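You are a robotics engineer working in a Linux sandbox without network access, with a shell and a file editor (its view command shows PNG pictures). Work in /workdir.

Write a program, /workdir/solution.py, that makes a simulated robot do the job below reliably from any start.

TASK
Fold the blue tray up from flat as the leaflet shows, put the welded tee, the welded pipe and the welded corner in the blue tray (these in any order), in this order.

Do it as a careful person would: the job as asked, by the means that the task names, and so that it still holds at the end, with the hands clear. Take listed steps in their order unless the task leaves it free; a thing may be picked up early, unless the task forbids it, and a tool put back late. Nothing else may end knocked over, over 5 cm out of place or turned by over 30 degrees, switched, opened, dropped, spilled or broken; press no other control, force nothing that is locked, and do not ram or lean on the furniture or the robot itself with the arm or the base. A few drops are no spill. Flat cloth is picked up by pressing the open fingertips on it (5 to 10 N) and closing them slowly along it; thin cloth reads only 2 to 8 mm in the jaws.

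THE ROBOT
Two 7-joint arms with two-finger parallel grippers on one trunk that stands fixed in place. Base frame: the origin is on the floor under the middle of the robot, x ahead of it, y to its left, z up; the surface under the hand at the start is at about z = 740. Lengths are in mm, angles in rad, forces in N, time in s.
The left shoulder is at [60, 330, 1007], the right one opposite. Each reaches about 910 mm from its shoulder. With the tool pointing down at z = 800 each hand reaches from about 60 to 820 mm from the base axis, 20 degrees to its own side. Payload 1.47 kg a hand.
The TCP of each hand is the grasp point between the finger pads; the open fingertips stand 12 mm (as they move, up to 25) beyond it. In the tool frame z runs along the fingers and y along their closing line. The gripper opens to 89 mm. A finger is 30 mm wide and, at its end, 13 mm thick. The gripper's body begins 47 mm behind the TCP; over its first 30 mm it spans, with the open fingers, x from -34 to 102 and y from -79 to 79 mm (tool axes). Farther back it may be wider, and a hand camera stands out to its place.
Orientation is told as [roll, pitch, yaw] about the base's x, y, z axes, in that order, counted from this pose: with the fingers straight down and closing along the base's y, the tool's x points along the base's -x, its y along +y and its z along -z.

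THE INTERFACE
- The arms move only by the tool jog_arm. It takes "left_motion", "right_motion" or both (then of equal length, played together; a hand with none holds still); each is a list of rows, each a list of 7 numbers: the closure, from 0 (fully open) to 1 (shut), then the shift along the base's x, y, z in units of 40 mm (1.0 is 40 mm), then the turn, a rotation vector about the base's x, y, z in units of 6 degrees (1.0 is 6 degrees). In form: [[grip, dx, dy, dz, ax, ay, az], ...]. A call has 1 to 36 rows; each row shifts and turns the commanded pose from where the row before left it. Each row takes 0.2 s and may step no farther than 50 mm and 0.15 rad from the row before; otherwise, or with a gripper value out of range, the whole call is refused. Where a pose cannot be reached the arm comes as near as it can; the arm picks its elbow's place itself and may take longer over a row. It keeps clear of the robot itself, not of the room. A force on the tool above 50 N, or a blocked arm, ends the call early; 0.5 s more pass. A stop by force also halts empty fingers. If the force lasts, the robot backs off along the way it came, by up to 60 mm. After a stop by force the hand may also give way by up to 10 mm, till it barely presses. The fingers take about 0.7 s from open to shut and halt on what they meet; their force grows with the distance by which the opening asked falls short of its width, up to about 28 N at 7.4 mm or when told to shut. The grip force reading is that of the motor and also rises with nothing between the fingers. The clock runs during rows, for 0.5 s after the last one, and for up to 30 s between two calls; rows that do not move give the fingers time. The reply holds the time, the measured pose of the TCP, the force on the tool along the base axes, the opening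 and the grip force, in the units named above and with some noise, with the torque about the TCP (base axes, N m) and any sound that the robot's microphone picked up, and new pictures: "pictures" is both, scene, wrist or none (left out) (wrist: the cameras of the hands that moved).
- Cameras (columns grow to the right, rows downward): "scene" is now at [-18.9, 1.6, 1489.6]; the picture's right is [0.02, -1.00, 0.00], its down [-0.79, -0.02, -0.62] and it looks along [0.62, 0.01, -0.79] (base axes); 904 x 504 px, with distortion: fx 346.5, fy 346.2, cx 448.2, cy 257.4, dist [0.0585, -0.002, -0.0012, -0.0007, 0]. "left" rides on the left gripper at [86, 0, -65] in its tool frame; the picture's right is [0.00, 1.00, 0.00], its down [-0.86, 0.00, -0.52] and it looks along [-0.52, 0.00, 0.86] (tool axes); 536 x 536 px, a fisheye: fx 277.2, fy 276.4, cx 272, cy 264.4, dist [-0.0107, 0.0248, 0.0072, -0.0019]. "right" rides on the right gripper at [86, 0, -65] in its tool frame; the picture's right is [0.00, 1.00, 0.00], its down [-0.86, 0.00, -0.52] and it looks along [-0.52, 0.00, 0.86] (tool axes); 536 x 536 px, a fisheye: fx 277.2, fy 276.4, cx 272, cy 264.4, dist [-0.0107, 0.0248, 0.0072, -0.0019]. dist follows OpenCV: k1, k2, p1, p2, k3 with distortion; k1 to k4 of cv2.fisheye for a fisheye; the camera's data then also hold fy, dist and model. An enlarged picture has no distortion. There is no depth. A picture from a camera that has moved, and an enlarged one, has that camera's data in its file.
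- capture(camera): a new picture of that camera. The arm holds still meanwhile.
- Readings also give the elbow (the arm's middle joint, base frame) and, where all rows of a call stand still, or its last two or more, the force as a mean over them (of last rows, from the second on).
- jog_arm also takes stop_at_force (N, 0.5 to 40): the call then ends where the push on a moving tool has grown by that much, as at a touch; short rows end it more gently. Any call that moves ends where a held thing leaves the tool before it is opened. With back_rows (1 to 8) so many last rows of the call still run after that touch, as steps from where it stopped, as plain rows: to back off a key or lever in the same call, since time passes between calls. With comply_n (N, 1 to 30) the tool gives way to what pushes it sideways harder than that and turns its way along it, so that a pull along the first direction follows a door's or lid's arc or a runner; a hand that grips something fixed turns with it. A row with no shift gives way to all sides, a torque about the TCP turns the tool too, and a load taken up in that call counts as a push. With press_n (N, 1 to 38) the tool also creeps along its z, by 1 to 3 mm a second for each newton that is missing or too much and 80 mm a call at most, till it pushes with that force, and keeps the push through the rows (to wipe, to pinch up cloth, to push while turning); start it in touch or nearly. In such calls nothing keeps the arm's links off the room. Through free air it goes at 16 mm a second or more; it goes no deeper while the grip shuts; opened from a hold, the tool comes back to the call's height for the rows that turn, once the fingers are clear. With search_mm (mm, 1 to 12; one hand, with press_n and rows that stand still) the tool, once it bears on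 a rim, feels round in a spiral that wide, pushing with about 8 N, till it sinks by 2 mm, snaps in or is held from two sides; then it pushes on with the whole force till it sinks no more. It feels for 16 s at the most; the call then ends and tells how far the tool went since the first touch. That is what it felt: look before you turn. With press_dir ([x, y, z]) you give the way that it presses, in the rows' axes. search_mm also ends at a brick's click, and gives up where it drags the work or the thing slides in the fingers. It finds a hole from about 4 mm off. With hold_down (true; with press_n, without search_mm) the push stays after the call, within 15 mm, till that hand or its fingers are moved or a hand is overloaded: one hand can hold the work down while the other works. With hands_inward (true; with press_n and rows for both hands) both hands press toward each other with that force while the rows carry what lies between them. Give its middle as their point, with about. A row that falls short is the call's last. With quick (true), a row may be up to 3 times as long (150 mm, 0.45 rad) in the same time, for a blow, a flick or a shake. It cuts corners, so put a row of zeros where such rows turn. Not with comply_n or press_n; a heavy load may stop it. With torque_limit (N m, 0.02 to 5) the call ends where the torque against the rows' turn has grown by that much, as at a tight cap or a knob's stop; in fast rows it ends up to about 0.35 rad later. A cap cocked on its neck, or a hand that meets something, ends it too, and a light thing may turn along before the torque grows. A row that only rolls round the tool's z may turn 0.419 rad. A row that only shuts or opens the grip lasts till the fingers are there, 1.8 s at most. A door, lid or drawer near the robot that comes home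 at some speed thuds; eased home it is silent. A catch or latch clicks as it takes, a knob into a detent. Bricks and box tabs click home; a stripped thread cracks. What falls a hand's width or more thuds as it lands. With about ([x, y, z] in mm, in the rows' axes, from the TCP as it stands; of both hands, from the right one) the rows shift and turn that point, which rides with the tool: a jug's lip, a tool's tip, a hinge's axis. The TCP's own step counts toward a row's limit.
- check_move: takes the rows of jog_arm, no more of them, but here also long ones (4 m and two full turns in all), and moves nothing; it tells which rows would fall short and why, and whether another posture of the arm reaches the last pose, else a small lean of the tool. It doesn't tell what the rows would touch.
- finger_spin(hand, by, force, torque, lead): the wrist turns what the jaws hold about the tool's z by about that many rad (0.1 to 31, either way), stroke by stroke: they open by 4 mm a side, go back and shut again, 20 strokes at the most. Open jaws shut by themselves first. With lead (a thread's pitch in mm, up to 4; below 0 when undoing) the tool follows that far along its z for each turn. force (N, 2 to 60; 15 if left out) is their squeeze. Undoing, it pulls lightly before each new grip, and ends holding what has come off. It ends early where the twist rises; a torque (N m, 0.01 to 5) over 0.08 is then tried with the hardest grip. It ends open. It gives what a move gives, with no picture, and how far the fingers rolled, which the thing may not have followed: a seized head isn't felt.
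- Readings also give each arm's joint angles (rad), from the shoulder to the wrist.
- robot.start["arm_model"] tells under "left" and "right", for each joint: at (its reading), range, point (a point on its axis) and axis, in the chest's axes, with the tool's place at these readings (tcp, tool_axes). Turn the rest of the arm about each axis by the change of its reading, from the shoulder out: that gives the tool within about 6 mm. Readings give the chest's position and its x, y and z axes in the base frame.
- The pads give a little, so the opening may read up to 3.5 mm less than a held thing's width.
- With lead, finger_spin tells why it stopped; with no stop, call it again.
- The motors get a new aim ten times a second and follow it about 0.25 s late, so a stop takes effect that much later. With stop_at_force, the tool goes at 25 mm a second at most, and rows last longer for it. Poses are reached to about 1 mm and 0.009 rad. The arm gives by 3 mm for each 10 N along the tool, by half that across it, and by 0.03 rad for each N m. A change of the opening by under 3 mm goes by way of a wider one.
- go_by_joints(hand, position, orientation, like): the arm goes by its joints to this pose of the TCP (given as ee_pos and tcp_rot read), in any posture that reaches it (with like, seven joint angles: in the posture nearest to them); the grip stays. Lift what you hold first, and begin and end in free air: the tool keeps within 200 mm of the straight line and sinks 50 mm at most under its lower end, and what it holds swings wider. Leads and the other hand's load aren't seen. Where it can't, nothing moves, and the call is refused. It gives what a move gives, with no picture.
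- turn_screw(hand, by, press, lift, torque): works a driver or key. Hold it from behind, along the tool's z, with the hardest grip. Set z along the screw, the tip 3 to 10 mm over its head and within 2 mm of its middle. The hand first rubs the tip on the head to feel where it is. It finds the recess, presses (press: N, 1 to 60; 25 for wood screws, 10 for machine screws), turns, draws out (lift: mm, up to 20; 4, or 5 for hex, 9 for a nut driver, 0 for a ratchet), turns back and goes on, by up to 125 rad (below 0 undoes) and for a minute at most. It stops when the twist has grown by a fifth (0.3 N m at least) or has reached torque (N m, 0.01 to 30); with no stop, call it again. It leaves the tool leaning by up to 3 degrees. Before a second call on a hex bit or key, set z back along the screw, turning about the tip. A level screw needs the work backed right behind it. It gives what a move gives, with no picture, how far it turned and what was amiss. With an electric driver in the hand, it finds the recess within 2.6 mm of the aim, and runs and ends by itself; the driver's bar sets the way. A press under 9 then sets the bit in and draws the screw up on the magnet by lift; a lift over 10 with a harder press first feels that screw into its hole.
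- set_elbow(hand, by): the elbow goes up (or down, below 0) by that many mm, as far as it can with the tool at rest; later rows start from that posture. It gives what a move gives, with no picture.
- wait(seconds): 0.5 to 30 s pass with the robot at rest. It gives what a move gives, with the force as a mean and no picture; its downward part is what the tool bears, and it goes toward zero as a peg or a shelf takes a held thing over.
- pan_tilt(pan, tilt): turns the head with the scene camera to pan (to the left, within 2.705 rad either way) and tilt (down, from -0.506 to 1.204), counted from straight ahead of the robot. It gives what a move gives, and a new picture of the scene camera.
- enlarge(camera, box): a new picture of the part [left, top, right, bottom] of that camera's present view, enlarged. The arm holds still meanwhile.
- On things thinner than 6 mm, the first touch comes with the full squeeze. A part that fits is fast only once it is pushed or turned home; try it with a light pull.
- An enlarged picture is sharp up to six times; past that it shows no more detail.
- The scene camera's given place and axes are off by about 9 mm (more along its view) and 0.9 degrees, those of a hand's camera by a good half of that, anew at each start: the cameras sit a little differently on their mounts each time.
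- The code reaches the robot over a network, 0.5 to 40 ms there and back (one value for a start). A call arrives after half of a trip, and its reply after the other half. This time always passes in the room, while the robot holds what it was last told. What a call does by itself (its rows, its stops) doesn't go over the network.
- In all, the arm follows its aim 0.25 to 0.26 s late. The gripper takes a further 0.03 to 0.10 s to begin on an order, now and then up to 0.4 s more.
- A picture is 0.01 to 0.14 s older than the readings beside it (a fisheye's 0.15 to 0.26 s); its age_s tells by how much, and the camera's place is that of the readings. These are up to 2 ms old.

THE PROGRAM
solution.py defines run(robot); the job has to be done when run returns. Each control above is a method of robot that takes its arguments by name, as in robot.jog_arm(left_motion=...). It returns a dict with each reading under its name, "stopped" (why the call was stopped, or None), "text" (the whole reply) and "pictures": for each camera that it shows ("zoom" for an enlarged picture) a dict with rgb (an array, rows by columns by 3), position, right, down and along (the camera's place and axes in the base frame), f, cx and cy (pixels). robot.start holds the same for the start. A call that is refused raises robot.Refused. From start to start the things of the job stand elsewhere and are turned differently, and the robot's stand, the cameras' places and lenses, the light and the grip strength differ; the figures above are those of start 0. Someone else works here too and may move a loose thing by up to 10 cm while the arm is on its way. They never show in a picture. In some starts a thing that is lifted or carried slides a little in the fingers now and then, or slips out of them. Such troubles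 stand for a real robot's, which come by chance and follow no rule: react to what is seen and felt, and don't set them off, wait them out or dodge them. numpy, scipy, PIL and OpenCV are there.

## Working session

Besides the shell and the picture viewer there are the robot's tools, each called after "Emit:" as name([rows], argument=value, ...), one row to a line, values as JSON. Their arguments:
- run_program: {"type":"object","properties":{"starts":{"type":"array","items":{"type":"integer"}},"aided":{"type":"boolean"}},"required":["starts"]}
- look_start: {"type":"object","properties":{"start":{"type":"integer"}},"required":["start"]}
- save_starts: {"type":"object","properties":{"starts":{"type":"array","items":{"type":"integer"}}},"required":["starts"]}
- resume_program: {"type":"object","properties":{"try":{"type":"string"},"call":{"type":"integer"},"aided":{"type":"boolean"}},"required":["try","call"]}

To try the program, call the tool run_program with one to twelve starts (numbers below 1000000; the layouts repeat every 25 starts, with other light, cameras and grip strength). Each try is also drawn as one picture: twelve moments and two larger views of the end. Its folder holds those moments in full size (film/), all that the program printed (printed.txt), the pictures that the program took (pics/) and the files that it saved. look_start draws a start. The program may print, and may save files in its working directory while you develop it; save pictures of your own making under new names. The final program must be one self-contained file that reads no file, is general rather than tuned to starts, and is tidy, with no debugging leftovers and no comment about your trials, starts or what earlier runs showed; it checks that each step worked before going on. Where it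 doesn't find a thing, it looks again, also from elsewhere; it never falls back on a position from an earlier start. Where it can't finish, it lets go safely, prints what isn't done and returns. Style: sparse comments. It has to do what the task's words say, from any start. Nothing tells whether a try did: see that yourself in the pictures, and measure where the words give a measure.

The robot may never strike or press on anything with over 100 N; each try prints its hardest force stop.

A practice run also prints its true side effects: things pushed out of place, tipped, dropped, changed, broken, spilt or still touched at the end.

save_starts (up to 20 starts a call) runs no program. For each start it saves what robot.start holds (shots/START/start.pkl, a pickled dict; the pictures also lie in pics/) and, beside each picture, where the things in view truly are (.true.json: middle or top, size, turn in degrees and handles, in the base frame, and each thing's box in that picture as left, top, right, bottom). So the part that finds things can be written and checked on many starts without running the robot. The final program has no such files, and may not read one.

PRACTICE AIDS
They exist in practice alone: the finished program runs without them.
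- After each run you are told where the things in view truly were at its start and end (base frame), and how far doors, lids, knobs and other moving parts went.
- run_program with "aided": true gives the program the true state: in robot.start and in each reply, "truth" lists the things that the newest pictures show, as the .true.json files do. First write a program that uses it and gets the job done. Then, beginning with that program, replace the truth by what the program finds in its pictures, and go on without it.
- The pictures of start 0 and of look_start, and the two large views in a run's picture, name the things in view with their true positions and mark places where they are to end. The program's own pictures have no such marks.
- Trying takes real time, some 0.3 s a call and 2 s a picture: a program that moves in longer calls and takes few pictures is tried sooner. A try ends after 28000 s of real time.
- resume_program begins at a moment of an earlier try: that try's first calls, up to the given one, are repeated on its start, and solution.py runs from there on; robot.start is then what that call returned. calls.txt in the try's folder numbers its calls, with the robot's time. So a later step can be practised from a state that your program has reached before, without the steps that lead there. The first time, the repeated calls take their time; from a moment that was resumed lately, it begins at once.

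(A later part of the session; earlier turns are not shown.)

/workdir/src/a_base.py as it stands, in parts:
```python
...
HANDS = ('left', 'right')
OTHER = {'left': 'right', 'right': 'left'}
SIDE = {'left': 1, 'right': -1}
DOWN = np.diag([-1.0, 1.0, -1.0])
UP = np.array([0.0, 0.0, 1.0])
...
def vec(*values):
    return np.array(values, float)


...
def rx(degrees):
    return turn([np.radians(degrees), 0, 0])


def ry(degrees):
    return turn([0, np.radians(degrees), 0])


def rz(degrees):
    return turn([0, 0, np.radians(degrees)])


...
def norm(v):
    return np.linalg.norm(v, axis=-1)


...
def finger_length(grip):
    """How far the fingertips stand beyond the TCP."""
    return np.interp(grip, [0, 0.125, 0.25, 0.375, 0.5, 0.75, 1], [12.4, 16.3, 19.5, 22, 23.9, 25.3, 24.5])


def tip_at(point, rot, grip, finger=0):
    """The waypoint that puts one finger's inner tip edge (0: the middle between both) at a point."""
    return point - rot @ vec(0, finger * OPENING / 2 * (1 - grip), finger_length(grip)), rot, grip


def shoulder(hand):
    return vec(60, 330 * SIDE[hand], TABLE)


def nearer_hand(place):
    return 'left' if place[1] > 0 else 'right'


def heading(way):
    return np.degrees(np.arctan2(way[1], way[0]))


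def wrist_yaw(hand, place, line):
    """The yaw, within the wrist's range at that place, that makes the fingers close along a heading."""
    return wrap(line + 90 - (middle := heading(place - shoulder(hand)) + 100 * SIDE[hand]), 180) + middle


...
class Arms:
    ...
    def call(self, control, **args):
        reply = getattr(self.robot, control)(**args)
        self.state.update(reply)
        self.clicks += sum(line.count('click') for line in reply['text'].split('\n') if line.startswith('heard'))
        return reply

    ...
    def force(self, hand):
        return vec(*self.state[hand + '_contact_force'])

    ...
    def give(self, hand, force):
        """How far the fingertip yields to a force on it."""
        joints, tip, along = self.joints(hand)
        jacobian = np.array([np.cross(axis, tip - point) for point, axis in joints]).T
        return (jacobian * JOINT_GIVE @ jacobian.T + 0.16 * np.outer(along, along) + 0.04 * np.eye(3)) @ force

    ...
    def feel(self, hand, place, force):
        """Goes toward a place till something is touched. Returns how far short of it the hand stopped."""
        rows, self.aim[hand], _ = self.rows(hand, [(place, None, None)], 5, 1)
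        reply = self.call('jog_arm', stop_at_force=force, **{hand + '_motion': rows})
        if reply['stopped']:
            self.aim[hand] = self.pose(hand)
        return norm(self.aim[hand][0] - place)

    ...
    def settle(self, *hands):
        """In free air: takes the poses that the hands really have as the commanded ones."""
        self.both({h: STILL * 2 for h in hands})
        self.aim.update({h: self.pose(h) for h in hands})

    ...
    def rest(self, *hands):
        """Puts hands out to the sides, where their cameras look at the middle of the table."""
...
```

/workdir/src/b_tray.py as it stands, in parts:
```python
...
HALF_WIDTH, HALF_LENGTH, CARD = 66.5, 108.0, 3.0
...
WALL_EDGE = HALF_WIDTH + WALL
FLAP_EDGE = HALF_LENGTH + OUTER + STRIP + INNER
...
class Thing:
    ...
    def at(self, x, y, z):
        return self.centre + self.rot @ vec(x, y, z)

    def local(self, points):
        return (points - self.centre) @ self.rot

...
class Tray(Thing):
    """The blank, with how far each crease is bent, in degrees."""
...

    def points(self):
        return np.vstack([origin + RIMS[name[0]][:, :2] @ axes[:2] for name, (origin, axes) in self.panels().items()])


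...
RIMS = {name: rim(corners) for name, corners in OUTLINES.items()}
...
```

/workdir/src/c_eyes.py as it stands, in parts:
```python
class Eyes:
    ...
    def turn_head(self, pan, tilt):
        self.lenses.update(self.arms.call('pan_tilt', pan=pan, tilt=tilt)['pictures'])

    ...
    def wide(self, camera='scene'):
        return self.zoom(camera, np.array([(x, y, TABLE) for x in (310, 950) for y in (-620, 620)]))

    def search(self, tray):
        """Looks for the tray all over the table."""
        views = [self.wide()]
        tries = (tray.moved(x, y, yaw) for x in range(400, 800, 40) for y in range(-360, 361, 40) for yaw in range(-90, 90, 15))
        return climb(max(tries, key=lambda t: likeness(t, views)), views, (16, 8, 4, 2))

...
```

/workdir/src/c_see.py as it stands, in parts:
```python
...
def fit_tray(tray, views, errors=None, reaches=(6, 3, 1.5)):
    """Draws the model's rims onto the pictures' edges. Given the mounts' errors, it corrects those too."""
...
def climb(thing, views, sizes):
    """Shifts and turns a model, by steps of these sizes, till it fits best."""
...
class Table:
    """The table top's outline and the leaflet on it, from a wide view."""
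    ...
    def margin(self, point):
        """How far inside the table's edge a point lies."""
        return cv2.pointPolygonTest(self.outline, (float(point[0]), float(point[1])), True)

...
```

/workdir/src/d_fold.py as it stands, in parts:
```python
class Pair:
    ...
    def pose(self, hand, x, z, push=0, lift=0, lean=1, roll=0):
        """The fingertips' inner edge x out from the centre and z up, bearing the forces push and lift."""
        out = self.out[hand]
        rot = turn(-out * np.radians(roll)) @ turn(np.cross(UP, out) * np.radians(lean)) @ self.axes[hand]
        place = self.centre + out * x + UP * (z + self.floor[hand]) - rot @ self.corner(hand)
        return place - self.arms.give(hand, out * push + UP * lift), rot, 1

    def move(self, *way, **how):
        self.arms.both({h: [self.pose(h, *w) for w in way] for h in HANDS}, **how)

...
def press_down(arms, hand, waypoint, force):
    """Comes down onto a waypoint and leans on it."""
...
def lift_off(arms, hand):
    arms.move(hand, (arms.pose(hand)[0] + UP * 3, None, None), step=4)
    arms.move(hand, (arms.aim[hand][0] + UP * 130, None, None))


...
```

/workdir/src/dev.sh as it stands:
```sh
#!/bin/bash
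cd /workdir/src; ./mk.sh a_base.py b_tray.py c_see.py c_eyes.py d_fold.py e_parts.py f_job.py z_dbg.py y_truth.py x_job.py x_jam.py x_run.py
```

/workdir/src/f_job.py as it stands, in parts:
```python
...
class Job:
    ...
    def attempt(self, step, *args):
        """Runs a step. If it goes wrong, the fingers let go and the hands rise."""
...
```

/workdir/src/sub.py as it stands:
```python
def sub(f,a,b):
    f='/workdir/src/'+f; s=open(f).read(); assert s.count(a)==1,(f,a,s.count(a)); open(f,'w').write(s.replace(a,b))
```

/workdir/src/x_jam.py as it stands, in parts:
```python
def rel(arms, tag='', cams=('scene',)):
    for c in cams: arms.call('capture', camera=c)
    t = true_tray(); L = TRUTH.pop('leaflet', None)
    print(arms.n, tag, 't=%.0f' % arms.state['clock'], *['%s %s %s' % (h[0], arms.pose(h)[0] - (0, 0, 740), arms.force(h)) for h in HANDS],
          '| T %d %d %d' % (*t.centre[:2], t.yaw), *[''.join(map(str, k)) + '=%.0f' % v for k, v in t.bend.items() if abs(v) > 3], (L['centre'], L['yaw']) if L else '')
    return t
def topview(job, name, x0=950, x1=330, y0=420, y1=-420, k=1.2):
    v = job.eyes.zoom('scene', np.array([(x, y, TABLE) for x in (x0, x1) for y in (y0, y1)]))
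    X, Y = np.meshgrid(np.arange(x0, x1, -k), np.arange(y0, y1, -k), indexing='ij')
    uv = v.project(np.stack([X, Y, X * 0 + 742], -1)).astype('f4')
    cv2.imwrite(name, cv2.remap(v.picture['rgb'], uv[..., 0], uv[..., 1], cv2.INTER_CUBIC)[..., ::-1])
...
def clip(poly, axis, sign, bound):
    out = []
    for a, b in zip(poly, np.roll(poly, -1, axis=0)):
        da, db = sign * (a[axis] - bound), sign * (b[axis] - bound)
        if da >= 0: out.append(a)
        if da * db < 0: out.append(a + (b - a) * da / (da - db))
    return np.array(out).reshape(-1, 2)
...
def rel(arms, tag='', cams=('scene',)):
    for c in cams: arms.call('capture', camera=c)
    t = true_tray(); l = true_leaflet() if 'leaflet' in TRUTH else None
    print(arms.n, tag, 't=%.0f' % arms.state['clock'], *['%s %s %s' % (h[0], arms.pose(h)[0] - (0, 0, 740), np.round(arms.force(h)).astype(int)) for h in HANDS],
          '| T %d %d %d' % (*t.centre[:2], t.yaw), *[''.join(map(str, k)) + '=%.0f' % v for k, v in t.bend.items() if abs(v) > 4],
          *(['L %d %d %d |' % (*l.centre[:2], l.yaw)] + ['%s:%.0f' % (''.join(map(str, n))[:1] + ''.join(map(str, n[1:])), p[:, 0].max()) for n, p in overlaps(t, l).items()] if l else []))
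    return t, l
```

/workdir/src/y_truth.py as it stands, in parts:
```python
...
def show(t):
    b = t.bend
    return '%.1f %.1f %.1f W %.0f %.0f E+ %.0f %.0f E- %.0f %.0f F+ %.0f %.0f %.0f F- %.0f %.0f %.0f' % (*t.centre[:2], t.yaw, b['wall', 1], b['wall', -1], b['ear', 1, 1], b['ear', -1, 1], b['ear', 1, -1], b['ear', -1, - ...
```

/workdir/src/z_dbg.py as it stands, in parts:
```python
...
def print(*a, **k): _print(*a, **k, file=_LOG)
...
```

Emit:
run_program(starts=[0,3,4,8,9], aided=true)

```text
start 0: the program ran to its end; ended at 214 s after 53 calls; force stops 1, the hardest at 50 N; side effects: none; picture: runs/077_start0/film.png
truly, at the start (base frame, mm): blue tray middle [618.0, -36.0, 743.0], turned 74.0 degrees; welded tee middle [564.0, 298.0, 758.0], turned 31.0 degrees; blue tray inside top [614.0, -35.0, 744.0], turned 74.0 degrees; welded pipe middle [548.0, -401.0, 760.0], turned -156.0 degrees; welded corner middle [609.0, -439.0, 758.0], turned -97.0 degrees; blue tray right back ear middle [562.0, 120.0, 742.0], turned to 0.4 degrees (shut 90.0, open 0.0); blue tray back wall middle [524.0, -9.0, 742.0], turned to 0.0 degrees (shut 90.0, open 0.0); blue tray right outer wall middle [656.0, 99.0, 742.0], turned to 0.2 degrees (shut 90.0, open 0.0); blue tray right wall top middle [666.0, 133.0, 742.0], turned to 0.0 degrees (shut 90.0, open 0.0); blue tray left back ear middle [488.0, -139.0, 743.0], turned to -0.0 degrees (shut 90.0, open 0.0); blue tray right inner wall middle [675.0, 166.0, 742.0], turned to 0.0 degrees (shut 90.0, open 0.0); blue tray left inner wall middle [561.0, -237.0, 744.0], turned to -0.0 degrees (shut 90.0, open 0.0); blue tray left outer wall middle [580.0, -171.0, 744.0], turned to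 -0.3 degrees (shut 90.0, open 0.0); blue tray right front ear middle [748.0, 68.0, 743.0], turned to 1.5 degrees (shut 90.0, open 0.0); blue tray left wall top middle [571.0, -204.0, 744.0], turned to -0.0 degrees (shut 90.0, open 0.0); blue tray front wall middle [713.0, -62.0, 743.0], turned to 0.3 degrees (shut 90.0, open 0.0)
truly, at the end (base frame, mm): blue tray middle [550.0, 51.0, 745.0], turned 75.0 degrees; welded tee middle [561.0, 305.0, 758.0], turned 26.0 degrees; blue tray inside top [546.0, 52.0, 747.0], turned 75.0 degrees; welded pipe middle [548.0, -401.0, 760.0], turned -156.0 degrees; welded corner middle [609.0, -439.0, 758.0], turned -97.0 degrees; blue tray right back ear middle [492.0, 206.0, 747.0], turned to -0.1 degrees (shut 90.0, open 0.0); blue tray right inner wall middle [604.0, 253.0, 750.0], turned to 0.5 degrees (shut 90.0, open 0.0); blue tray right wall top middle [595.0, 220.0, 749.0], turned to 0.5 degrees (shut 90.0, open 0.0); blue tray right outer wall middle [586.0, 186.0, 748.0], turned to 0.4 degrees (shut 90.0, open 0.0); blue tray left inner wall middle [496.0, -151.0, 744.0], turned to -0.1 degrees (shut 90.0, open 0.0); long apron middle [604.0, -751.0, 767.0], turned 0.0 degrees; blue tray left wall top middle [505.0, -118.0, 744.0], turned to -0.0 degrees (shut 90.0, open 0.0); long apron middle [604.0, -797.0, 767.0], turned 0.0 degrees
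truly, parts that move: blue tray right back ear turns from 90 (shut) to 0 (open) degrees: 0.4 at the start, -0.2 to 0.7 on the way, -0.1 at the end; blue tray back wall turns from 90 (shut) to 0 (open) degrees: 0 at the start, -0.3 to 1.1 on the way, 0.7 at the end; blue tray right outer wall turns from 90 (shut) to 0 (open) degrees: 0.2 at the start, -1 to 1.1 on the way, 0.4 at the end; blue tray right wall top turns from 90 (shut) to 0 (open) degrees: 0 at the start, -0.3 to 0.6 on the way, 0.5 at the end; blue tray left back ear turns from 90 (shut) to 0 (open) degrees: -0 at the start, -0 to 1.9 on the way, 1.9 at the end; blue tray right inner wall turns from 90 (shut) to 0 (open) degrees: 0 at the start, -0.2 to 0.6 on the way, 0.5 at the end; blue tray left inner wall turns from 90 (shut) to 0 (open) degrees: -0 at the start, -0.1 to 0.4 on the way, -0.1 at the end; blue tray left outer wall turns from 90 (shut) to 0 (open) degrees: -0.3 at the start, -0.3 to 1.2 on the way, 1.2 at the end
52 end t=214 l [440.4 459.4 260.6] [0 0 0] r [ 439.9 -459.7  260.5] [1 0 0] | T 551 51 -15 wall1=5 L 739 -48 -5 |

start 3: the program ran to its end; ended at 574 s after 86 calls; force stops 0; side effects: none; picture: runs/077_start3/film.png
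truly, at the start (base frame, mm): blue tray middle [519.0, -134.0, 742.0], turned -4.0 degrees; welded tee middle [482.0, 81.0, 758.0], turned -62.0 degrees; blue tray inside top [520.0, -130.0, 743.0], turned -4.0 degrees; welded pipe middle [589.0, -378.0, 760.0], turned -43.0 degrees; welded corner middle [481.0, -468.0, 758.0], turned -128.0 degrees; blue tray left back ear middle [391.0, -28.0, 742.0], turned to 0.1 degrees (shut 90.0, open 0.0); blue tray back wall middle [526.0, -36.0, 741.0], turned to -0.0 degrees (shut 90.0, open 0.0); blue tray left outer wall middle [380.0, -124.0, 741.0], turned to -0.2 degrees (shut 90.0, open 0.0); blue tray left wall top middle [345.0, -122.0, 741.0], turned to -0.1 degrees (shut 90.0, open 0.0); blue tray right back ear middle [660.0, -47.0, 742.0], turned to 0.7 degrees (shut 90.0, open 0.0); blue tray left inner wall middle [311.0, -119.0, 741.0], turned to -0.1 degrees (shut 90.0, open 0.0); blue tray left front ear middle [378.0, -221.0, 742.0], turned to -0.1 degrees (shut 90.0, open 0.0); blue tray right outer wall middle [659.0, -144.0, 743.0], turned to 1.9 degrees (shut 90.0, open 0.0); blue tray front wall middle [513.0, -232.0, 742.0], turned to 0.1 degrees (shut 90.0, open 0.0); blue tray right wall top middle [694.0, -146.0, 744.0], turned to 0.1 degrees (shut 90.0, open 0.0); leaflet middle [792.0, -156.0, 873.0], turned -94.0 degrees
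truly, at the end (base frame, mm): blue tray middle [555.0, -129.0, 742.0], turned -2.0 degrees; welded tee middle [482.0, 81.0, 758.0], turned -62.0 degrees; blue tray inside top [555.0, -125.0, 743.0], turned -2.0 degrees; welded pipe middle [589.0, -378.0, 760.0], turned -43.0 degrees; welded corner middle [481.0, -468.0, 758.0], turned -128.0 degrees; blue tray left front ear middle [417.0, -221.0, 742.0], turned to 0.1 degrees (shut 90.0, open 0.0); blue tray front wall middle [552.0, -227.0, 742.0], turned to 0.1 degrees (shut 90.0, open 0.0); blue tray left outer wall middle [415.0, -124.0, 742.0], turned to 0.0 degrees (shut 90.0, open 0.0); blue tray right front ear middle [687.0, -230.0, 742.0], turned to 0.1 degrees (shut 90.0, open 0.0); blue tray left wall top middle [380.0, -123.0, 742.0], turned to -0.2 degrees (shut 90.0, open 0.0); blue tray left inner wall middle [346.0, -122.0, 741.0], turned to -0.1 degrees (shut 90.0, open 0.0)
truly, parts that move: blue tray left back ear turns from 90 (shut) to 0 (open) degrees: 0.1 at the start, 0 to 0.2 on the way, 0.2 at the end; blue tray back wall turns from 90 (shut) to 0 (open) degrees: -0 at the start, -0 to 0.2 on the way, 0.1 at the end; blue tray left outer wall turns from 90 (shut) to 0 (open) degrees: -0.2 at the start, -0.2 to 0.2 on the way, 0 at the end; blue tray left wall top turns from 90 (shut) to 0 (open) degrees: -0.1 at the start, -0.2 to -0.1 on the way, -0.2 at the end; blue tray right back ear turns from 90 (shut) to 0 (open) degrees: 0.7 at the start, 0.7 to 1.2 on the way, 1.2 at the end; blue tray left inner wall turns from 90 (shut) to 0 (open) degrees: -0.1 at the start, -0.1 to -0.1 on the way, -0.1 at the end; blue tray left front ear turns from 90 (shut) to 0 (open) degrees: -0.1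 at the start, -0.1 to 0.1 on the way, 0.1 at the end; blue tray right outer wall turns from 90 (shut) to 0 (open) degrees: 1.9 at the start, 0.1 to 3 on the way, 2 at the end
85 end t=574 l [440.3 459.6 260.1] [1 0 0] r [ 439.8 -460.2  259.5] [ 0  0 -1] | T 555 -129 88 strip-1=13 L 733 -147 -2 | s-1:1 i-1:58

start 4: the program ran to its end; ended at 74 s after 29 calls; force stops 1, the hardest at 50 N; side effects: tray back is still touched; picture: runs/077_start4/film.png
truly, at the start (base frame, mm): blue tray middle [575.0, 10.0, 743.0], turned 139.0 degrees; welded tee middle [548.0, 291.0, 758.0], turned 26.0 degrees; blue tray inside top [573.0, 7.0, 745.0], turned 139.0 degrees; welded pipe middle [502.0, -254.0, 760.0], turned 11.0 degrees; welded corner middle [681.0, -272.0, 758.0], turned -160.0 degrees; blue tray right inner wall middle [417.0, 147.0, 743.0], turned to 0.2 degrees (shut 90.0, open 0.0); blue tray right wall top middle [443.0, 125.0, 743.0], turned to 0.0 degrees (shut 90.0, open 0.0); blue tray right outer wall middle [470.0, 102.0, 743.0], turned to -0.1 degrees (shut 90.0, open 0.0); blue tray right front ear middle [537.0, 172.0, 745.0], turned to -0.1 degrees (shut 90.0, open 0.0); blue tray right back ear middle [410.0, 26.0, 742.0], turned to 0.0 degrees (shut 90.0, open 0.0); blue tray back wall middle [511.0, -64.0, 742.0], turned to 1.4 degrees (shut 90.0, open 0.0); blue tray front wall middle [640.0, 84.0, 745.0], turned to -0.2 degrees (shut 90.0, open 0.0); blue tray left back ear middle [614.0, -151.0, 742.0], turned to 0.5 degrees (shut 90.0, open 0.0); blue tray left outer wall middle [681.0, -82.0, 744.0], turned to 1.1 degrees (shut 90.0, open 0.0); blue tray left wall top middle [707.0, -105.0, 744.0],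 turned to 0.2 degrees (shut 90.0, open 0.0); blue tray left inner wall middle [733.0, -127.0, 745.0], turned to 0.1 degrees (shut 90.0, open 0.0)
truly, at the end (base frame, mm): blue tray middle [597.0, 20.0, 744.0], turned 146.0 degrees; welded tee middle [548.0, 291.0, 758.0], turned 26.0 degrees; blue tray inside top [594.0, 16.0, 745.0], turned 146.0 degrees; welded pipe middle [502.0, -254.0, 760.0], turned 11.0 degrees; welded corner middle [681.0, -272.0, 758.0], turned -160.0 degrees; blue tray left inner wall middle [770.0, -97.0, 746.0], turned to 0.5 degrees (shut 90.0, open 0.0); blue tray left wall top middle [742.0, -78.0, 745.0], turned to 0.5 degrees (shut 90.0, open 0.0); blue tray right back ear middle [431.0, 14.0, 742.0], turned to 0.9 degrees (shut 90.0, open 0.0); blue tray back wall middle [542.0, -62.0, 742.0], turned to 2.1 degrees (shut 90.0, open 0.0); blue tray left front ear middle [762.0, 25.0, 748.0], turned to 1.3 degrees (shut 90.0, open 0.0); blue tray left outer wall middle [713.0, -58.0, 744.0], turned to 1.0 degrees (shut 90.0, open 0.0); leaflet middle [898.0, 8.0, 875.0], turned -77.0 degrees; blue tray right outer wall middle [480.0, 98.0, 744.0], turned to 0.1 degrees (shut 90.0, open 0.0); blue tray right wall top middle [451.0, 117.0, 744.0], turned to -0.2 degrees (shut 90.0, open 0.0); blue tray left back ear middle [655.0, -136.0, 742.0], turned to 0.8 degrees (shut 90.0, open 0.0); blue tray right inner wall middle [423.0, 136.0, 744.0], turned to -0.1 degrees (shut 90.0, open 0.0)
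truly, parts that move: blue tray right inner wall turns from 90 (shut) to 0 (open) degrees: 0.2 at the start, -0.1 to 0.2 on the way, -0.1 at the end; blue tray right wall top turns from 90 (shut) to 0 (open) degrees: 0 at the start, -0.3 to 0 on the way, -0.2 at the end; blue tray right outer wall turns from 90 (shut) to 0 (open) degrees: -0.1 at the start, -0.1 to 0.9 on the way, 0.1 at the end; blue tray right front ear turns from 90 (shut) to 0 (open) degrees: -0.1 at the start, -0.3 to -0.1 on the way, -0.3 at the end; blue tray right back ear turns from 90 (shut) to 0 (open) degrees: 0 at the start, 0 to 1 on the way, 0.9 at the end; blue tray back wall turns from 90 (shut) to 0 (open) degrees: 1.4 at the start, 1 to 2.1 on the way, 2.1 at the end; blue tray front wall turns from 90 (shut) to 0 (open) degrees: -0.2 at the start, -1.3 to 0.2 on the way, -0.8 at the end; blue tray left back ear turns from 90 (shut) to 0 (open) degrees: 0.5 at the start, 0.5 to 1.1 on the way, 0.8 at the end

start 8: the program ran to its end; ended at 37 s after 22 calls; force stops 1, the hardest at 50 N; side effects: tray back is still touched; tray leaflet is still touched; picture: runs/077_start8/film.png
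truly, at the start (base frame, mm): blue tray middle [591.0, 93.0, 747.0], turned 152.0 degrees; welded tee middle [625.0, 297.0, 758.0], turned -92.0 degrees; blue tray inside top [589.0, 89.0, 748.0], turned 152.0 degrees; welded pipe middle [433.0, -477.0, 760.0], turned 106.0 degrees; welded corner middle [765.0, -255.0, 758.0], turned 69.0 degrees; blue tray right wall top middle [436.0, 174.0, 753.0], turned to -0.1 degrees (shut 90.0, open 0.0); blue tray right inner wall middle [406.0, 190.0, 754.0], turned to -0.0 degrees (shut 90.0, open 0.0); blue tray right outer wall middle [467.0, 157.0, 752.0], turned to -0.5 degrees (shut 90.0, open 0.0); blue tray right back ear middle [426.0, 69.0, 751.0], turned to 0.1 degrees (shut 90.0, open 0.0); blue tray right front ear middle [516.0, 241.0, 752.0], turned to -0.2 degrees (shut 90.0, open 0.0); blue tray back wall middle [545.0, 6.0, 746.0], turned to 0.5 degrees (shut 90.0, open 0.0); blue tray front wall middle [636.0, 180.0, 747.0], turned to -1.7 degrees (shut 90.0, open 0.0); blue tray left back ear middle [665.0, -56.0, 742.0], turned to 2.0 degrees (shut 90.0, open 0.0)
truly, at the end (base frame, mm): blue tray middle [571.0, 87.0, 742.0], turned 151.0 degrees; welded tee middle [625.0, 297.0, 758.0], turned -92.0 degrees; blue tray inside top [569.0, 83.0, 744.0], turned 151.0 degrees; welded pipe middle [433.0, -477.0, 760.0], turned 106.0 degrees; welded corner middle [765.0, -255.0, 758.0], turned 69.0 degrees; blue tray left front ear middle [736.0, 107.0, 743.0], turned to 0.6 degrees (shut 90.0, open 0.0); blue tray right back ear middle [406.0, 67.0, 742.0], turned to 1.1 degrees (shut 90.0, open 0.0); blue tray left outer wall middle [694.0, 20.0, 743.0], turned to 1.0 degrees (shut 90.0, open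 0.0); blue tray left wall top middle [724.0, 3.0, 743.0], turned to 0.1 degrees (shut 90.0, open 0.0); blue tray back wall middle [524.0, 1.0, 741.0], turned to 0.7 degrees (shut 90.0, open 0.0); blue tray left inner wall middle [755.0, -14.0, 744.0], turned to -0.1 degrees (shut 90.0, open 0.0); blue tray right outer wall middle [449.0, 154.0, 742.0], turned to -0.0 degrees (shut 90.0, open 0.0); leaflet middle [834.0, -2.0, 873.0], turned -87.0 degrees; blue tray right wall top middle [418.0, 171.0, 742.0], turned to -0.2 degrees (shut 90.0, open 0.0); blue tray front wall middle [618.0, 173.0, 743.0], turned to -1.6 degrees (shut 90.0, open 0.0); blue tray left back ear middle [643.0, -63.0, 742.0], turned to 1.1 degrees (shut 90.0, open 0.0)
truly, parts that move: blue tray right wall top turns from 90 (shut) to 0 (open) degrees: -0.1 at the start, -0.2 to -0.1 on the way, -0.2 at the end; blue tray right inner wall turns from 90 (shut) to 0 (open) degrees: -0 at the start, -0 to -0 on the way, -0 at the end; blue tray right outer wall turns from 90 (shut) to 0 (open) degrees: -0.5 at the start, -0.8 to 0.5 on the way, -0 at the end; blue tray right back ear turns from 90 (shut) to 0 (open) degrees: 0.1 at the start, 0.1 to 2.2 on the way, 1.1 at the end; blue tray right front ear turns from 90 (shut) to 0 (open) degrees: -0.2 at the start, -0.2 to -0.2 on the way, -0.2 at the end; blue tray back wall turns from 90 (shut) to 0 (open) degrees: 0.5 at the start, 0.4 to 0.7 on the way, 0.7 at the end; blue tray front wall turns from 90 (shut) to 0 (open) degrees: -1.7 at the start, -1.8 to -1.4 on the way, -1.6 at the end; blue tray left back ear turns from 90 (shut) to 0 (open) degrees: 2 at the start, 0.5 to 2.3 on the way, 1.1 at the end

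start 9: the program ran to its end; ended at 30 s after 14 calls; force stops 0; side effects: tray front is still touched; tray left side is still touched; picture: runs/077_start9/film.png
truly, at the start (base frame, mm): blue tray middle [564.0, 167.0, 742.0], turned -134.0 degrees; welded tee middle [512.0, 396.0, 758.0], turned -21.0 degrees; blue tray inside top [566.0, 165.0, 744.0], turned -134.0 degrees; welded pipe middle [649.0, -130.0, 760.0], turned -80.0 degrees; welded corner middle [604.0, -58.0, 758.0], turned -148.0 degrees; blue tray left front ear middle [588.0, 332.0, 742.0], turned to -0.0 degrees (shut 90.0, open 0.0); blue tray right inner wall middle [418.0, 17.0, 742.0], turned to -0.0 degrees (shut 90.0, open 0.0); blue tray front wall middle [493.0, 236.0, 742.0], turned to 0.8 degrees (shut 90.0, open 0.0); blue tray right back ear middle [539.0, 3.0, 745.0], turned to -0.0 degrees (shut 90.0, open 0.0); blue tray right wall top middle [442.0, 42.0, 742.0], turned to -0.0 degrees (shut 90.0, open 0.0); blue tray right outer wall middle [466.0, 67.0, 742.0], turned to 0.1 degrees (shut 90.0, open 0.0); blue tray left outer wall middle [661.0, 268.0, 744.0], turned to 2.7 degrees (shut 90.0, open 0.0); blue tray left wall top middle [685.0, 293.0, 745.0], turned to -0.6 degrees (shut 90.0, open 0.0); blue tray left inner wall middle [709.0, 318.0, 746.0], turned to -1.3 degrees (shut 90.0, open 0.0); blue tray right front ear middle [400.0, 138.0, 742.0], turned to 0.4 degrees (shut 90.0, open 0.0); blue tray back wall middle [634.0, 99.0, 745.0], turned to 2.2 degrees (shut 90.0, open 0.0)
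truly, at the end (base frame, mm): blue tray middle [565.0, 167.0, 742.0], turned -134.0 degrees; welded tee middle [512.0, 396.0, 758.0], turned -21.0 degrees; blue tray inside top [567.0, 165.0, 744.0], turned -134.0 degrees; welded pipe middle [649.0, -130.0, 760.0], turned -80.0 degrees; welded corner middle [604.0, -58.0, 758.0], turned -148.0 degrees; blue tray left back ear middle [728.0, 198.0, 745.0], turned to 1.0 degrees (shut 90.0, open 0.0); blue tray front wall middle [494.0, 235.0, 741.0], turned to 0.5 degrees (shut 90.0, open 0.0); blue tray left outer wall middle [661.0, 268.0, 744.0], turned to 2.8 degrees (shut 90.0, open 0.0); blue tray left wall top middle [686.0, 293.0, 745.0], turned to 0.5 degrees (shut 90.0, open 0.0); blue tray left inner wall middle [709.0, 318.0, 746.0], turned to -2.8 degrees (shut 90.0, open 0.0); blue tray right front ear middle [401.0, 137.0, 742.0], turned to 0.4 degrees (shut 90.0, open 0.0); blue tray right outer wall middle [468.0, 66.0, 742.0], turned to 0.1 degrees (shut 90.0, open 0.0); blue tray back wall middle [635.0, 99.0, 744.0], turned to 2.4 degrees (shut 90.0, open 0.0); blue tray left front ear middle [588.0, 332.0, 742.0], turned to 0.1 degrees (shut 90.0, open 0.0); blue tray right wall top middle [443.0, 41.0, 742.0], turned to -0.0 degrees (shut 90.0, open 0.0); blue tray right inner wall middle [420.0, 16.0, 742.0], turned to -0.0 degrees (shut 90.0, open 0.0)
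truly, parts that move: blue tray left front ear turns from 90 (shut) to 0 (open) degrees: -0 at the start, -0 to 0.1 on the way, 0.1 at the end; blue tray right inner wall turns from 90 (shut) to 0 (open) degrees: -0 at the start, -0 to -0 on the way, -0 at the end; blue tray front wall turns from 90 (shut) to 0 (open) degrees: 0.8 at the start, 0.5 to 0.8 on the way, 0.5 at the end; blue tray right back ear turns from 90 (shut) to 0 (open) degrees: -0 at the start, -0 to -0 on the way, -0 at the end; blue tray right wall top turns from 90 (shut) to 0 (open) degrees: -0 at the start, -0 to -0 on the way, -0 at the end; blue tray right outer wall turns from 90 (shut) to 0 (open) degrees: 0.1 at the start, 0.1 to 0.1 on the way, 0.1 at the end; blue tray left outer wall turns from 90 (shut) to 0 (open) degrees: 2.7 at the start, 2.7 to 2.9 on the way, 2.8 at the end; blue tray left wall top turns from 90 (shut) to 0 (open) degrees: -0.6 at the start, -0.6 to 0.6 on the way, 0.5 at the end
```

```bash
cd /workdir; for s in 0 3 4 8 9; do echo "== $s"; cut -c1-190 runs/077_start$s/log.txt | grep -v '^  *\(File\|~\|\^\)' ; done; python3 -c "
import cv2,numpy as np
cv2.imwrite('/tmp/m.png',np.hstack([cv2.imread('runs/077_start%d/top1.png'%i) for i in (0,3)]))"
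```

```text
== 0
9  t=15 l [439.7 460.1 260.3] [0 0 0] r [ 440.2 -460.   259.8] [ 0  1 -1] | T 618 -36 -16
leaflet [ 750.9 -104.9  740. ] -0.5 J [752.2  43.5 740. ] left pin [513.6 -37.3 743. ] [('wall', 1), ('ear', 1, 1)]
16 pin t=30 l [730.5  41.9  21.4] [-1  0  2] r [512.5 -47.9  30.6] [ 3  2 47] | T 618 -34 -16 L 752 -97 1 | w1:22 e11:28
25 8 t=43 l [752.2  39.4  27.1] [-26  -4   1] r [516.3 -48.   30.7] [10  6 41] | T 622 -38 -18 L 759 -107 -1 | w1:17 e11:23
28 12 t=74 l [757.6  39.   29.1] [-22  -5   1] r [517.6 -47.9  30.5] [12  6 40] | T 624 -39 -19 L 762 -107 -2 | w1:15 e11:21
31 18 t=107 l [762.5  37.2  29.4] [-24  -7   2] r [519.2 -48.2  30.5] [15  6 38] | T 626 -40 -19 L 766 -110 -2 | w1:12 e11:19
34 22 t=139 l [766.3  36.1  29.6] [-25  -7   2] r [520.1 -48.5  30.5] [17  6 38] | T 627 -41 -20 L 769 -111 -2 | w1:12 e11:18
37 27 t=170 l [770.   35.8  29.6] [-25  -7   2] r [520.6 -48.9  30.6] [18  7 37] | T 628 -41 -20 L 772 -112 -2 | w1:10 e11:16
   STOP 39 stopped (right hand): the force on the tool passed its limit at 50 N (the readings are from after the stop); the commanded pose is now the measured one
  > 39 stopped (right hand): the force on the tool passed its limit at 50 N (the readings are from after the stop); the commanded pose is now the measured one
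40 31 t=193 l [778.   37.6  33.4] [-1 -1  0] r [516.4 -51.8  32.8] [2 0 1] | T 634 -38 -20 L 784 -111 -2 | w1:3 e11:10
   STOP 41 stopped in row 1 (left hand): the held thing left the tool; the commanded pose is now the measured one
52 end t=214 l [440.4 459.4 260.6] [0 0 0] r [ 439.9 -459.7  260.5] [1 0 0] | T 551 51 -15 wall1=5 L 739 -48 -5 |
== 3
9  t=16 l [439.8 459.8 259.7] [ 0  0 -1] r [ 440.1 -459.8  259.6] [0 1 0] | T 519 -134 86 L 698 -149 -4 | s-1:0 i-1:59
leaflet [ 708.5 -146.5  740. ] -3.5 J [ 708.4 -147.4  740. ] right pin [ 440.6 -108.5  743. ] [('inner', -1)]
16 pin t=32 l [438.8 -97.4  30.6] [ 5 -3 46] r [ 683.5 -145.6   21.1] [-10  -2   5] | T 520 -134 86 strip-1=16 L 697 -149 -4 | s-1:2 i-1:59
25 -13 t=43 l [441.8 -97.   30.5] [ 9 -5 43] r [ 689.6 -146.7   27.2] [-26   3   1] | T 523 -133 86 strip-1=13 L 702 -146 -4 | i-1:57
28 -10 t=75 l [445.2 -96.3  30.5] [13 -6 41] r [ 694.6 -146.5   27.7] [-24   3   1] | T 527 -133 87 strip-1=13 L 706 -147 -3 | i-1:57
31 -5 t=107 l [447.9 -95.7  30.8] [17 -5 39] r [ 697.5 -146.3   27.9] [-28   4   2] | T 530 -132 87 strip-1=13 L 709 -147 -3 | i-1:57
34 -2 t=139 l [449.5 -95.3  30.6] [19 -6 39] r [ 699.9 -146.1   27.6] [-30   4   2] | T 532 -131 87 strip-1=14 L 711 -146 -3 | i-1:57
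37 -2 t=171 l [450.  -94.8  30.8] [20 -6 38] r [ 701.2 -146.7   28.1] [-28   4   2] | T 534 -131 87 strip-1=13 L 712 -147 -3 | s-1:1 i-1:58
40 1 t=203 l [450.9 -94.3  30.9] [21 -5 38] r [ 702.8 -146.2   27.9] [-29   3   2] | T 535 -131 87 strip-1=14 L 713 -146 -3 | s-1:1 i-1:58
43 3 t=235 l [451.2 -93.8  30.9] [20 -4 38] r [ 704.9 -146.    28. ] [-30   4   2] | T 537 -130 87 strip-1=14 L 715 -146 -3 | s-1:1 i-1:58
46 4 t=267 l [451.2 -93.5  30.6] [20 -4 39] r [ 706.  -146.1   28.3] [-28   3   2] | T 538 -130 87 strip-1=14 L 717 -146 -3 | i-1:57
49 6 t=299 l [451.4 -93.2  30.6] [20 -3 39] r [ 708.2 -146.    27.9] [-30   3   3] | T 540 -130 87 strip-1=14 L 718 -146 -3 | s-1:1 i-1:58
52 7 t=330 l [451.5 -93.   30.6] [20 -3 38] r [ 710.  -145.9   27.8] [-30   4   3] | T 542 -130 87 strip-1=14 L 720 -146 -3 | s-1:1 i-1:58
55 9 t=362 l [451.6 -93.1  30.5] [20 -3 38] r [ 711.1 -146.    28. ] [-28   3   4] | T 543 -130 88 strip-1=14 L 721 -147 -2 | s-1:1 i-1:58
58 11 t=394 l [451.7 -93.   30.5] [21 -3 38] r [ 712.8 -146.4   28.4] [-28   3   3] | T 544 -130 88 strip-1=14 L 723 -147 -2 | s-1:0 i-1:57
61 14 t=426 l [451.2 -93.   30.4] [19 -3 38] r [ 714.9 -146.3   28.2] [-30   4   4] | T 547 -130 88 strip-1=14 L 724 -147 -2 | s-1:2 i-1:59
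64 15 t=458 l [452.  -93.   30.4] [22 -3 39] r [ 716.6 -146.6   28.4] [-29   2   5] | T 548 -130 88 strip-1=14 L 726 -147 -2 | s-1:1 i-1:58
67 17 t=490 l [453.  -92.9  30.7] [22 -4 37] r [ 718.2 -146.3   28.1] [-30   2   4] | T 549 -129 88 strip-1=14 L 727 -147 -2 | s-1:1 i-1:58
70 18 t=522 l [451.9 -92.7  30.7] [21 -2 39] r [ 719.5 -146.2   28.4] [-29   3   3] | T 550 -129 88 strip-1=14 L 728 -147 -2 | s-1:1 i-1:58
73 19 t=554 l [451.4 -92.9  30.4] [20 -3 38] r [ 721.1 -146.8   28. ] [-28   4   4] | T 552 -129 88 strip-1=14 L 730 -147 -2 | s-1:1 i-1:58
   STOP 74 stopped in row 7 (right hand): the held thing left the tool; the commanded pose is now the measured one
  > 79 left hand out of reach, approached as far as the arm can: row 1 (row 1: the arm would meet the other arm; short by 4.0 mm and 0.0 rad)
85 end t=574 l [440.3 459.6 260.1] [1 0 0] r [ 439.8 -460.2  259.5] [ 0  0 -1] | T 555 -129 88 strip-1=13 L 733 -147 -2 | s-1:1 i-1:58
== 4
8  t=11 l [439.8 460.  260. ] [0 0 0] r [ 440.1 -460.1  259.9] [1 1 0] | T 575 3 51
leaflet [751.9 -26.9 740. ] 7.0 J [754.5 -47.6 740. ] right pin [481.  -49.5 743. ] [('ear', 1, -1), ('inner', -1)]
   !! hand gap 9 at 10
15 pin t=26 l [479.  -34.1  30.6] [10 -6 38] r [735.9 -50.9  23. ] [-5 -6 14] | T 572 -1 53 L 771 -17 9 | e1-1:2 i-1:15
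24 30 t=39 l [485.6 -28.8  30.6] [15 -1 38] r [782.  -46.3  34.1] [-26  -2   8] | T 580 8 54 L 782 -13 10 | e1-1:1 i-1:14
27 33 t=71 l [483.4 -27.7  30.4] [11  5 46] r [793.7 -53.7  35. ] [-5 -1  4] | T 584 15 56 L 792 -19 13 | e1-1:0 i-1:11
   STOP 28 stopped in row 1 (right hand): the held thing left the tool; the commanded pose is now the measured one
   STOP 29 stopped in row 3 (left hand): the force on the tool passed its limit at 50 N (the readings are from after the stop); the commanded pose is now the measured one
    return self.both({h: [(*plan[1], plan[2])] for h, plan in plans.items()}, step, swing)
    return _both(s,ways,step,swing,**kw)
    raise Trouble(stopped)
<run_path>.Trouble: stopped in row 3 (left hand): the force on the tool passed its limit at 50 N (the readings are from after the stop); the commanded pose is now the measured one

== 8
8  t=12 l [439.6 460.2 259.6] [0 0 0] r [ 440.  -459.6  259.9] [-1  0  0] | T 577 90 62
leaflet [725.   -0.2 740. ] 1.5 J [723.3  65.6 740. ] left pin [450.6  44.  743. ] [('wall', 1), ('ear', 1, -1), ('outer', -1), ('strip', -1), ('inner', -1)]
15 pin t=27 l [701.9  65.1  22.5] [-3  0  5] r [449.3  33.2  30.6] [ 6  6 42] | T 567 89 62 L 738 -2 4 | e1-1:36 o-1:18 s-1:22 i-1:70
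   STOP 22 stopped in row 3 (right hand): the force on the tool passed its limit at 50 N (the readings are from after the stop); the commanded pose is now the measured one
    return self.both({hand: way}, **how)
    return _both(s,ways,step,swing,**kw)
    raise Trouble(stopped)
<run_path>.Trouble: stopped in row 3 (right hand): the force on the tool passed its limit at 50 N (the readings are from after the stop); the commanded pose is now the measured one

== 9
9  t=15 l [440.  460.1 259.7] [0 0 0] r [ 440.1 -459.8  260. ] [0 0 0] | T 564 167 -44
leaflet [747.9  79.3 740. ] 5.0 J [734.4 233.7 740. ] left pin [464.3 207.7 743. ] [('ear', 1, 1), ('strip', 1), ('inner', 1)]
   STOP 14 stopped in row 17 (right hand): the arm was blocked; the commanded pose is now the measured one
    return self.both({hand: way}, **how)
    return _both(s,ways,step,swing,**kw)
    raise Trouble(stopped)
<run_path>.Trouble: stopped in row 17 (right hand): the arm was blocked; the commanded pose is now the measured one
```

View /tmp/m.png

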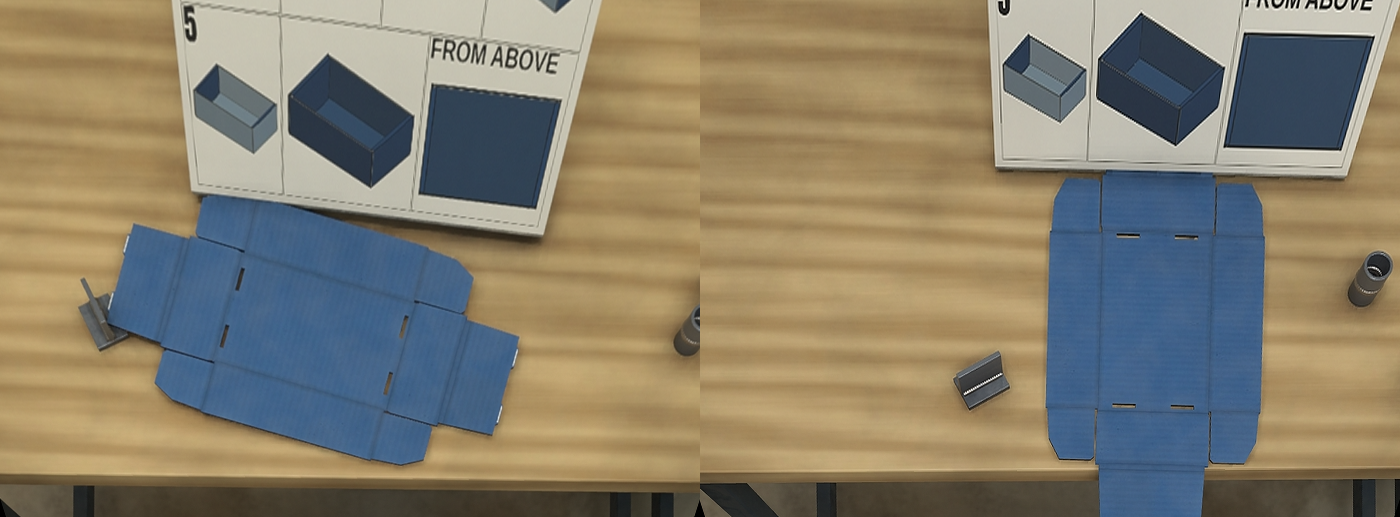

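```bash
cd /workdir; sed -n '/^37 /,$p' runs/077_start0/trace.txt | cut -c1-130; tail -16 runs/077_start0/calls.txt | cut -c1-100; ls runs/077_start0/film
```

```text
38 172.1 s jog_arm
39 193.1 s wait
40 193.1 s capture
41 193.8 s jog_arm
42 196.0 s jog_arm
43 197.2 s jog_arm
44 199.7 s jog_arm
45 201.1 s jog_arm
46 204.5 s jog_arm
47 206.0 s go_by_joints
48 206.9 s jog_arm
49 209.8 s jog_arm
50 212.7 s go_by_joints
51 213.6 s jog_arm
52 213.6 s capture
53 213.6 s enlarge
00_0s.png
01_13s.png
02_16s.png
03_29s.png
04_35s.png
05_43s.png
06_107s.png
07_139s.png
08_171s.png
09_193s.png
10_205s.png
11_214s.png
```

View /workdir/runs/077_start0/film.png

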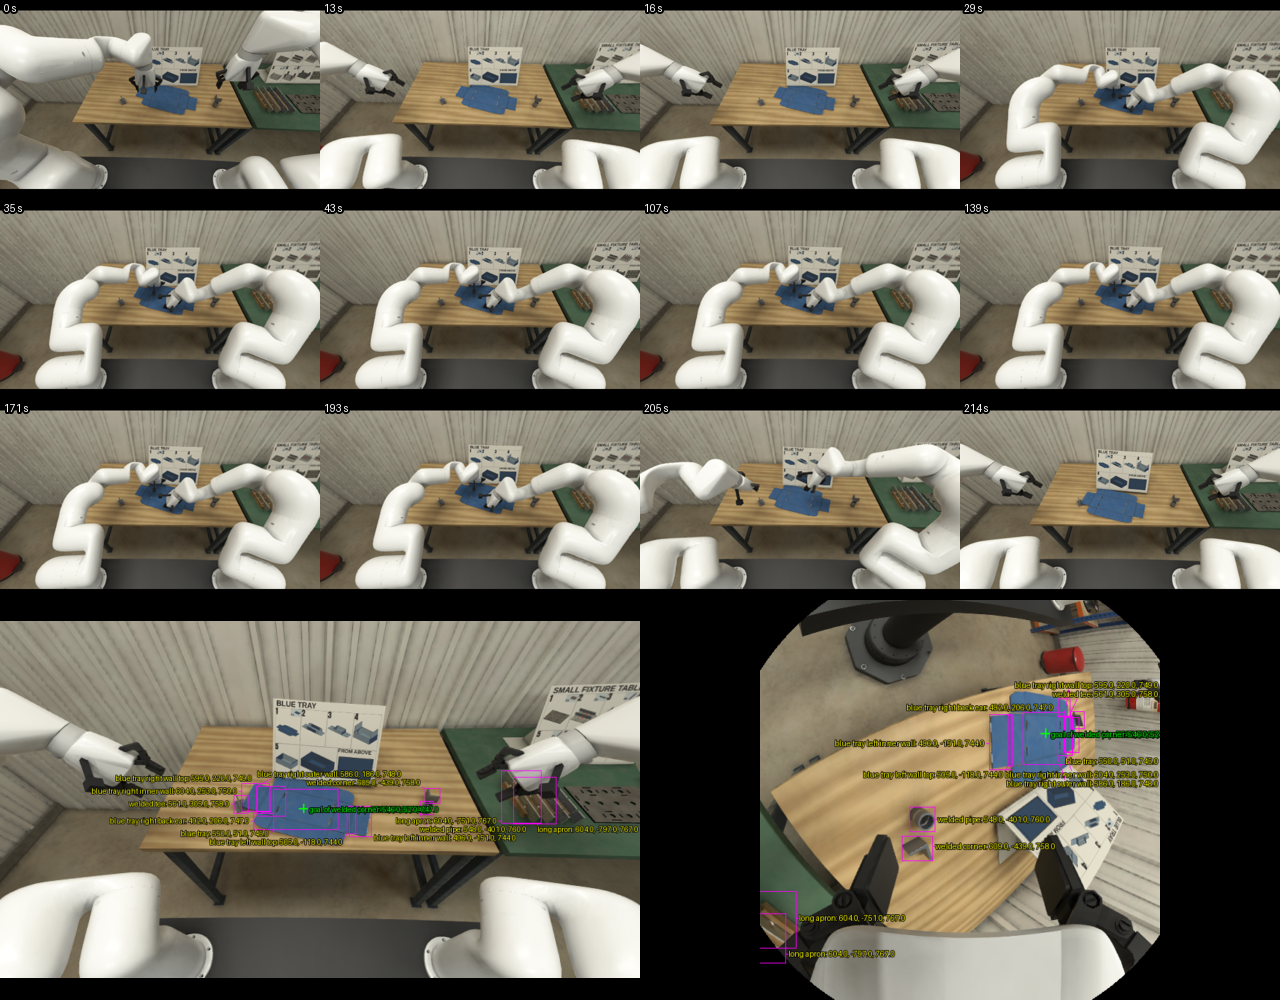

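```bash
cd /workdir/src; cat > d_free.py <<'EOF'


def under(tray, leaflet, margin):
    """The blank's rim points that lie behind the leaflet's foot, or nearly so, in the leaflet's axes."""
    points = leaflet.local(tray.points())
    return points[(points[:, 0] > -margin) & (np.abs(points[:, 1]) < leaflet.HALF + margin)]


def hold_force(arms, hand, force, seconds):
    """Corrects a hand's aim toward a force on it, and waits."""
    change = arms.give(hand, arms.force(hand) - force)
    try:
        arms.move(hand, (arms.aim[hand][0] + change * min(0.8, 12 / norm(change)), None, None), step=4)
    except Trouble:
        pass
    if arms.call('wait', seconds=seconds)['stopped']:
        arms.aim.update({h: arms.pose(h) for h in HANDS if norm(arms.force(h)) < 5})


def tug(arms, tray, leaflet, table):
    """One hand presses on the blank and draws it out from under the leaflet, the other holds the leaflet back."""
    spot = leaflet.at(0, np.clip(under(tray, leaflet, 8)[:, 1].mean(), -155, 155), 0)
    fence, back = nearer_hand(spot), leaflet.rot[:, 0]
    hand, arm = OTHER[fence], (spot - shoulder(fence)) / norm(spot - shoulder(fence))

    def merit(point):
        way = (point - spot) / norm(point - spot)
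        room = np.argmin([tray.covers(point + way * d) and table.margin(point + way * d) > 15 for d in range(-20, 400, 5)]) * 5
        apart = min(np.cross(arm, point - spot)[2] * SIDE[hand], 160) + min(norm(point - spot), 240)
        return min(room, 90) + apart - 200 * abs(way @ leaflet.rot[:, 1])

    pin = max((tray.at(x, y, 0) for x in range(-100, 101, 10) for y in range(-140, 141, 10)), key=merit)
    way = (pin - spot) / norm(pin - spot)
    lean = leaflet.rot @ ry(-30) @ DOWN

    def at_foot(depth, z=16):
        return spot + back * (depth + 8) + UP * z - lean @ vec(-15, 0, finger_length(0)), lean, 0

    rot = rx(-25 * SIDE[hand]) @ rz(wrist_yaw(hand, pin, heading(way))) @ DOWN
    press_down(arms, hand, tip_at(pin + UP * (CARD + 2), rot, 1), 26)
    arms.move(fence, at_foot(-45, 150), at_foot(-45, 22))
    arms.settle(fence)
    depth = 30 - arms.feel(fence, at_foot(30)[0], 4)
    pushing = at_foot(depth + 4)[0] - arms.give(fence, -back * 20 + UP * 4)
    free_since = None
    for cycle in range(ROUND):
        arms.move(fence, (pushing, lean, 0), step=3)
        hold_force(arms, hand, UP * PRESS - way * PULL, 2 if cycle < 3 or free_since is not None else 20)
        gone = (arms.pose(hand)[0] - pin) @ way
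        WATCH_TUG(arms, cycle)
        if arms.force(fence) @ back < -3:
            free_since = None
        elif free_since is None:
            free_since = gone
        elif gone > free_since + 15:
            break
    arms.move(fence, at_foot(depth - 30, 22), step=3)
    arms.move(fence, at_foot(depth - 30, 150))
    for _ in range(2):
        hold_force(arms, hand, UP * 5, 0.5)
    lift_off(arms, hand)
EOF
export PYTHONPATH=/workdir/src; python3 - <<'EOF'
from sub import sub
sub('b_tray.py','''    def points(self):
        return np.vstack([origin + RIMS''','''    def covers(self, point):
        """Whether a point lies well within the flat blank."""
        x, y = np.abs(self.local(point)[:2])
        return (x < WALL_EDGE - 20 and y < 150) or (x < 45 and y < FLAP_EDGE - 20)

    def points(self):
        return np.vstack([origin + RIMS''')
EOF
sed -i 's/d_fold.py e_parts/d_fold.py d_free.py e_parts/' dev.sh
cat > x_run.py <<'EOF'
ROUND, PRESS, PULL = 26, 30, 25
def WATCH_TUG(arms, cycle):
    rel(arms, cycle)
def MAIN(robot):
    job = Job(robot); arms = job.arms
    arms.rest(*HANDS); job.eyes.turn_head(0, 0.9)
    tray = job.eyes.search(Tray(0, 0, 0))
    view = job.eyes.wide(); table = Table(view); tray = fit_tray(climb(tray, [view], (8, 4, 2)), [view]); l = table.leaflet
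    print(show(tray), l.centre, l.yaw, 'deep', under(tray, l, 50)[:, 0].max()); rel(arms)
    job.attempt(tug, arms, tray, l, table)
    arms.rest(*HANDS); rel(arms, 'end'); arms.call('wait', seconds=10); rel(arms, 'end')
    topview(job, 'top1.png')
EOF
./dev.sh
```

```text
(no output)
```

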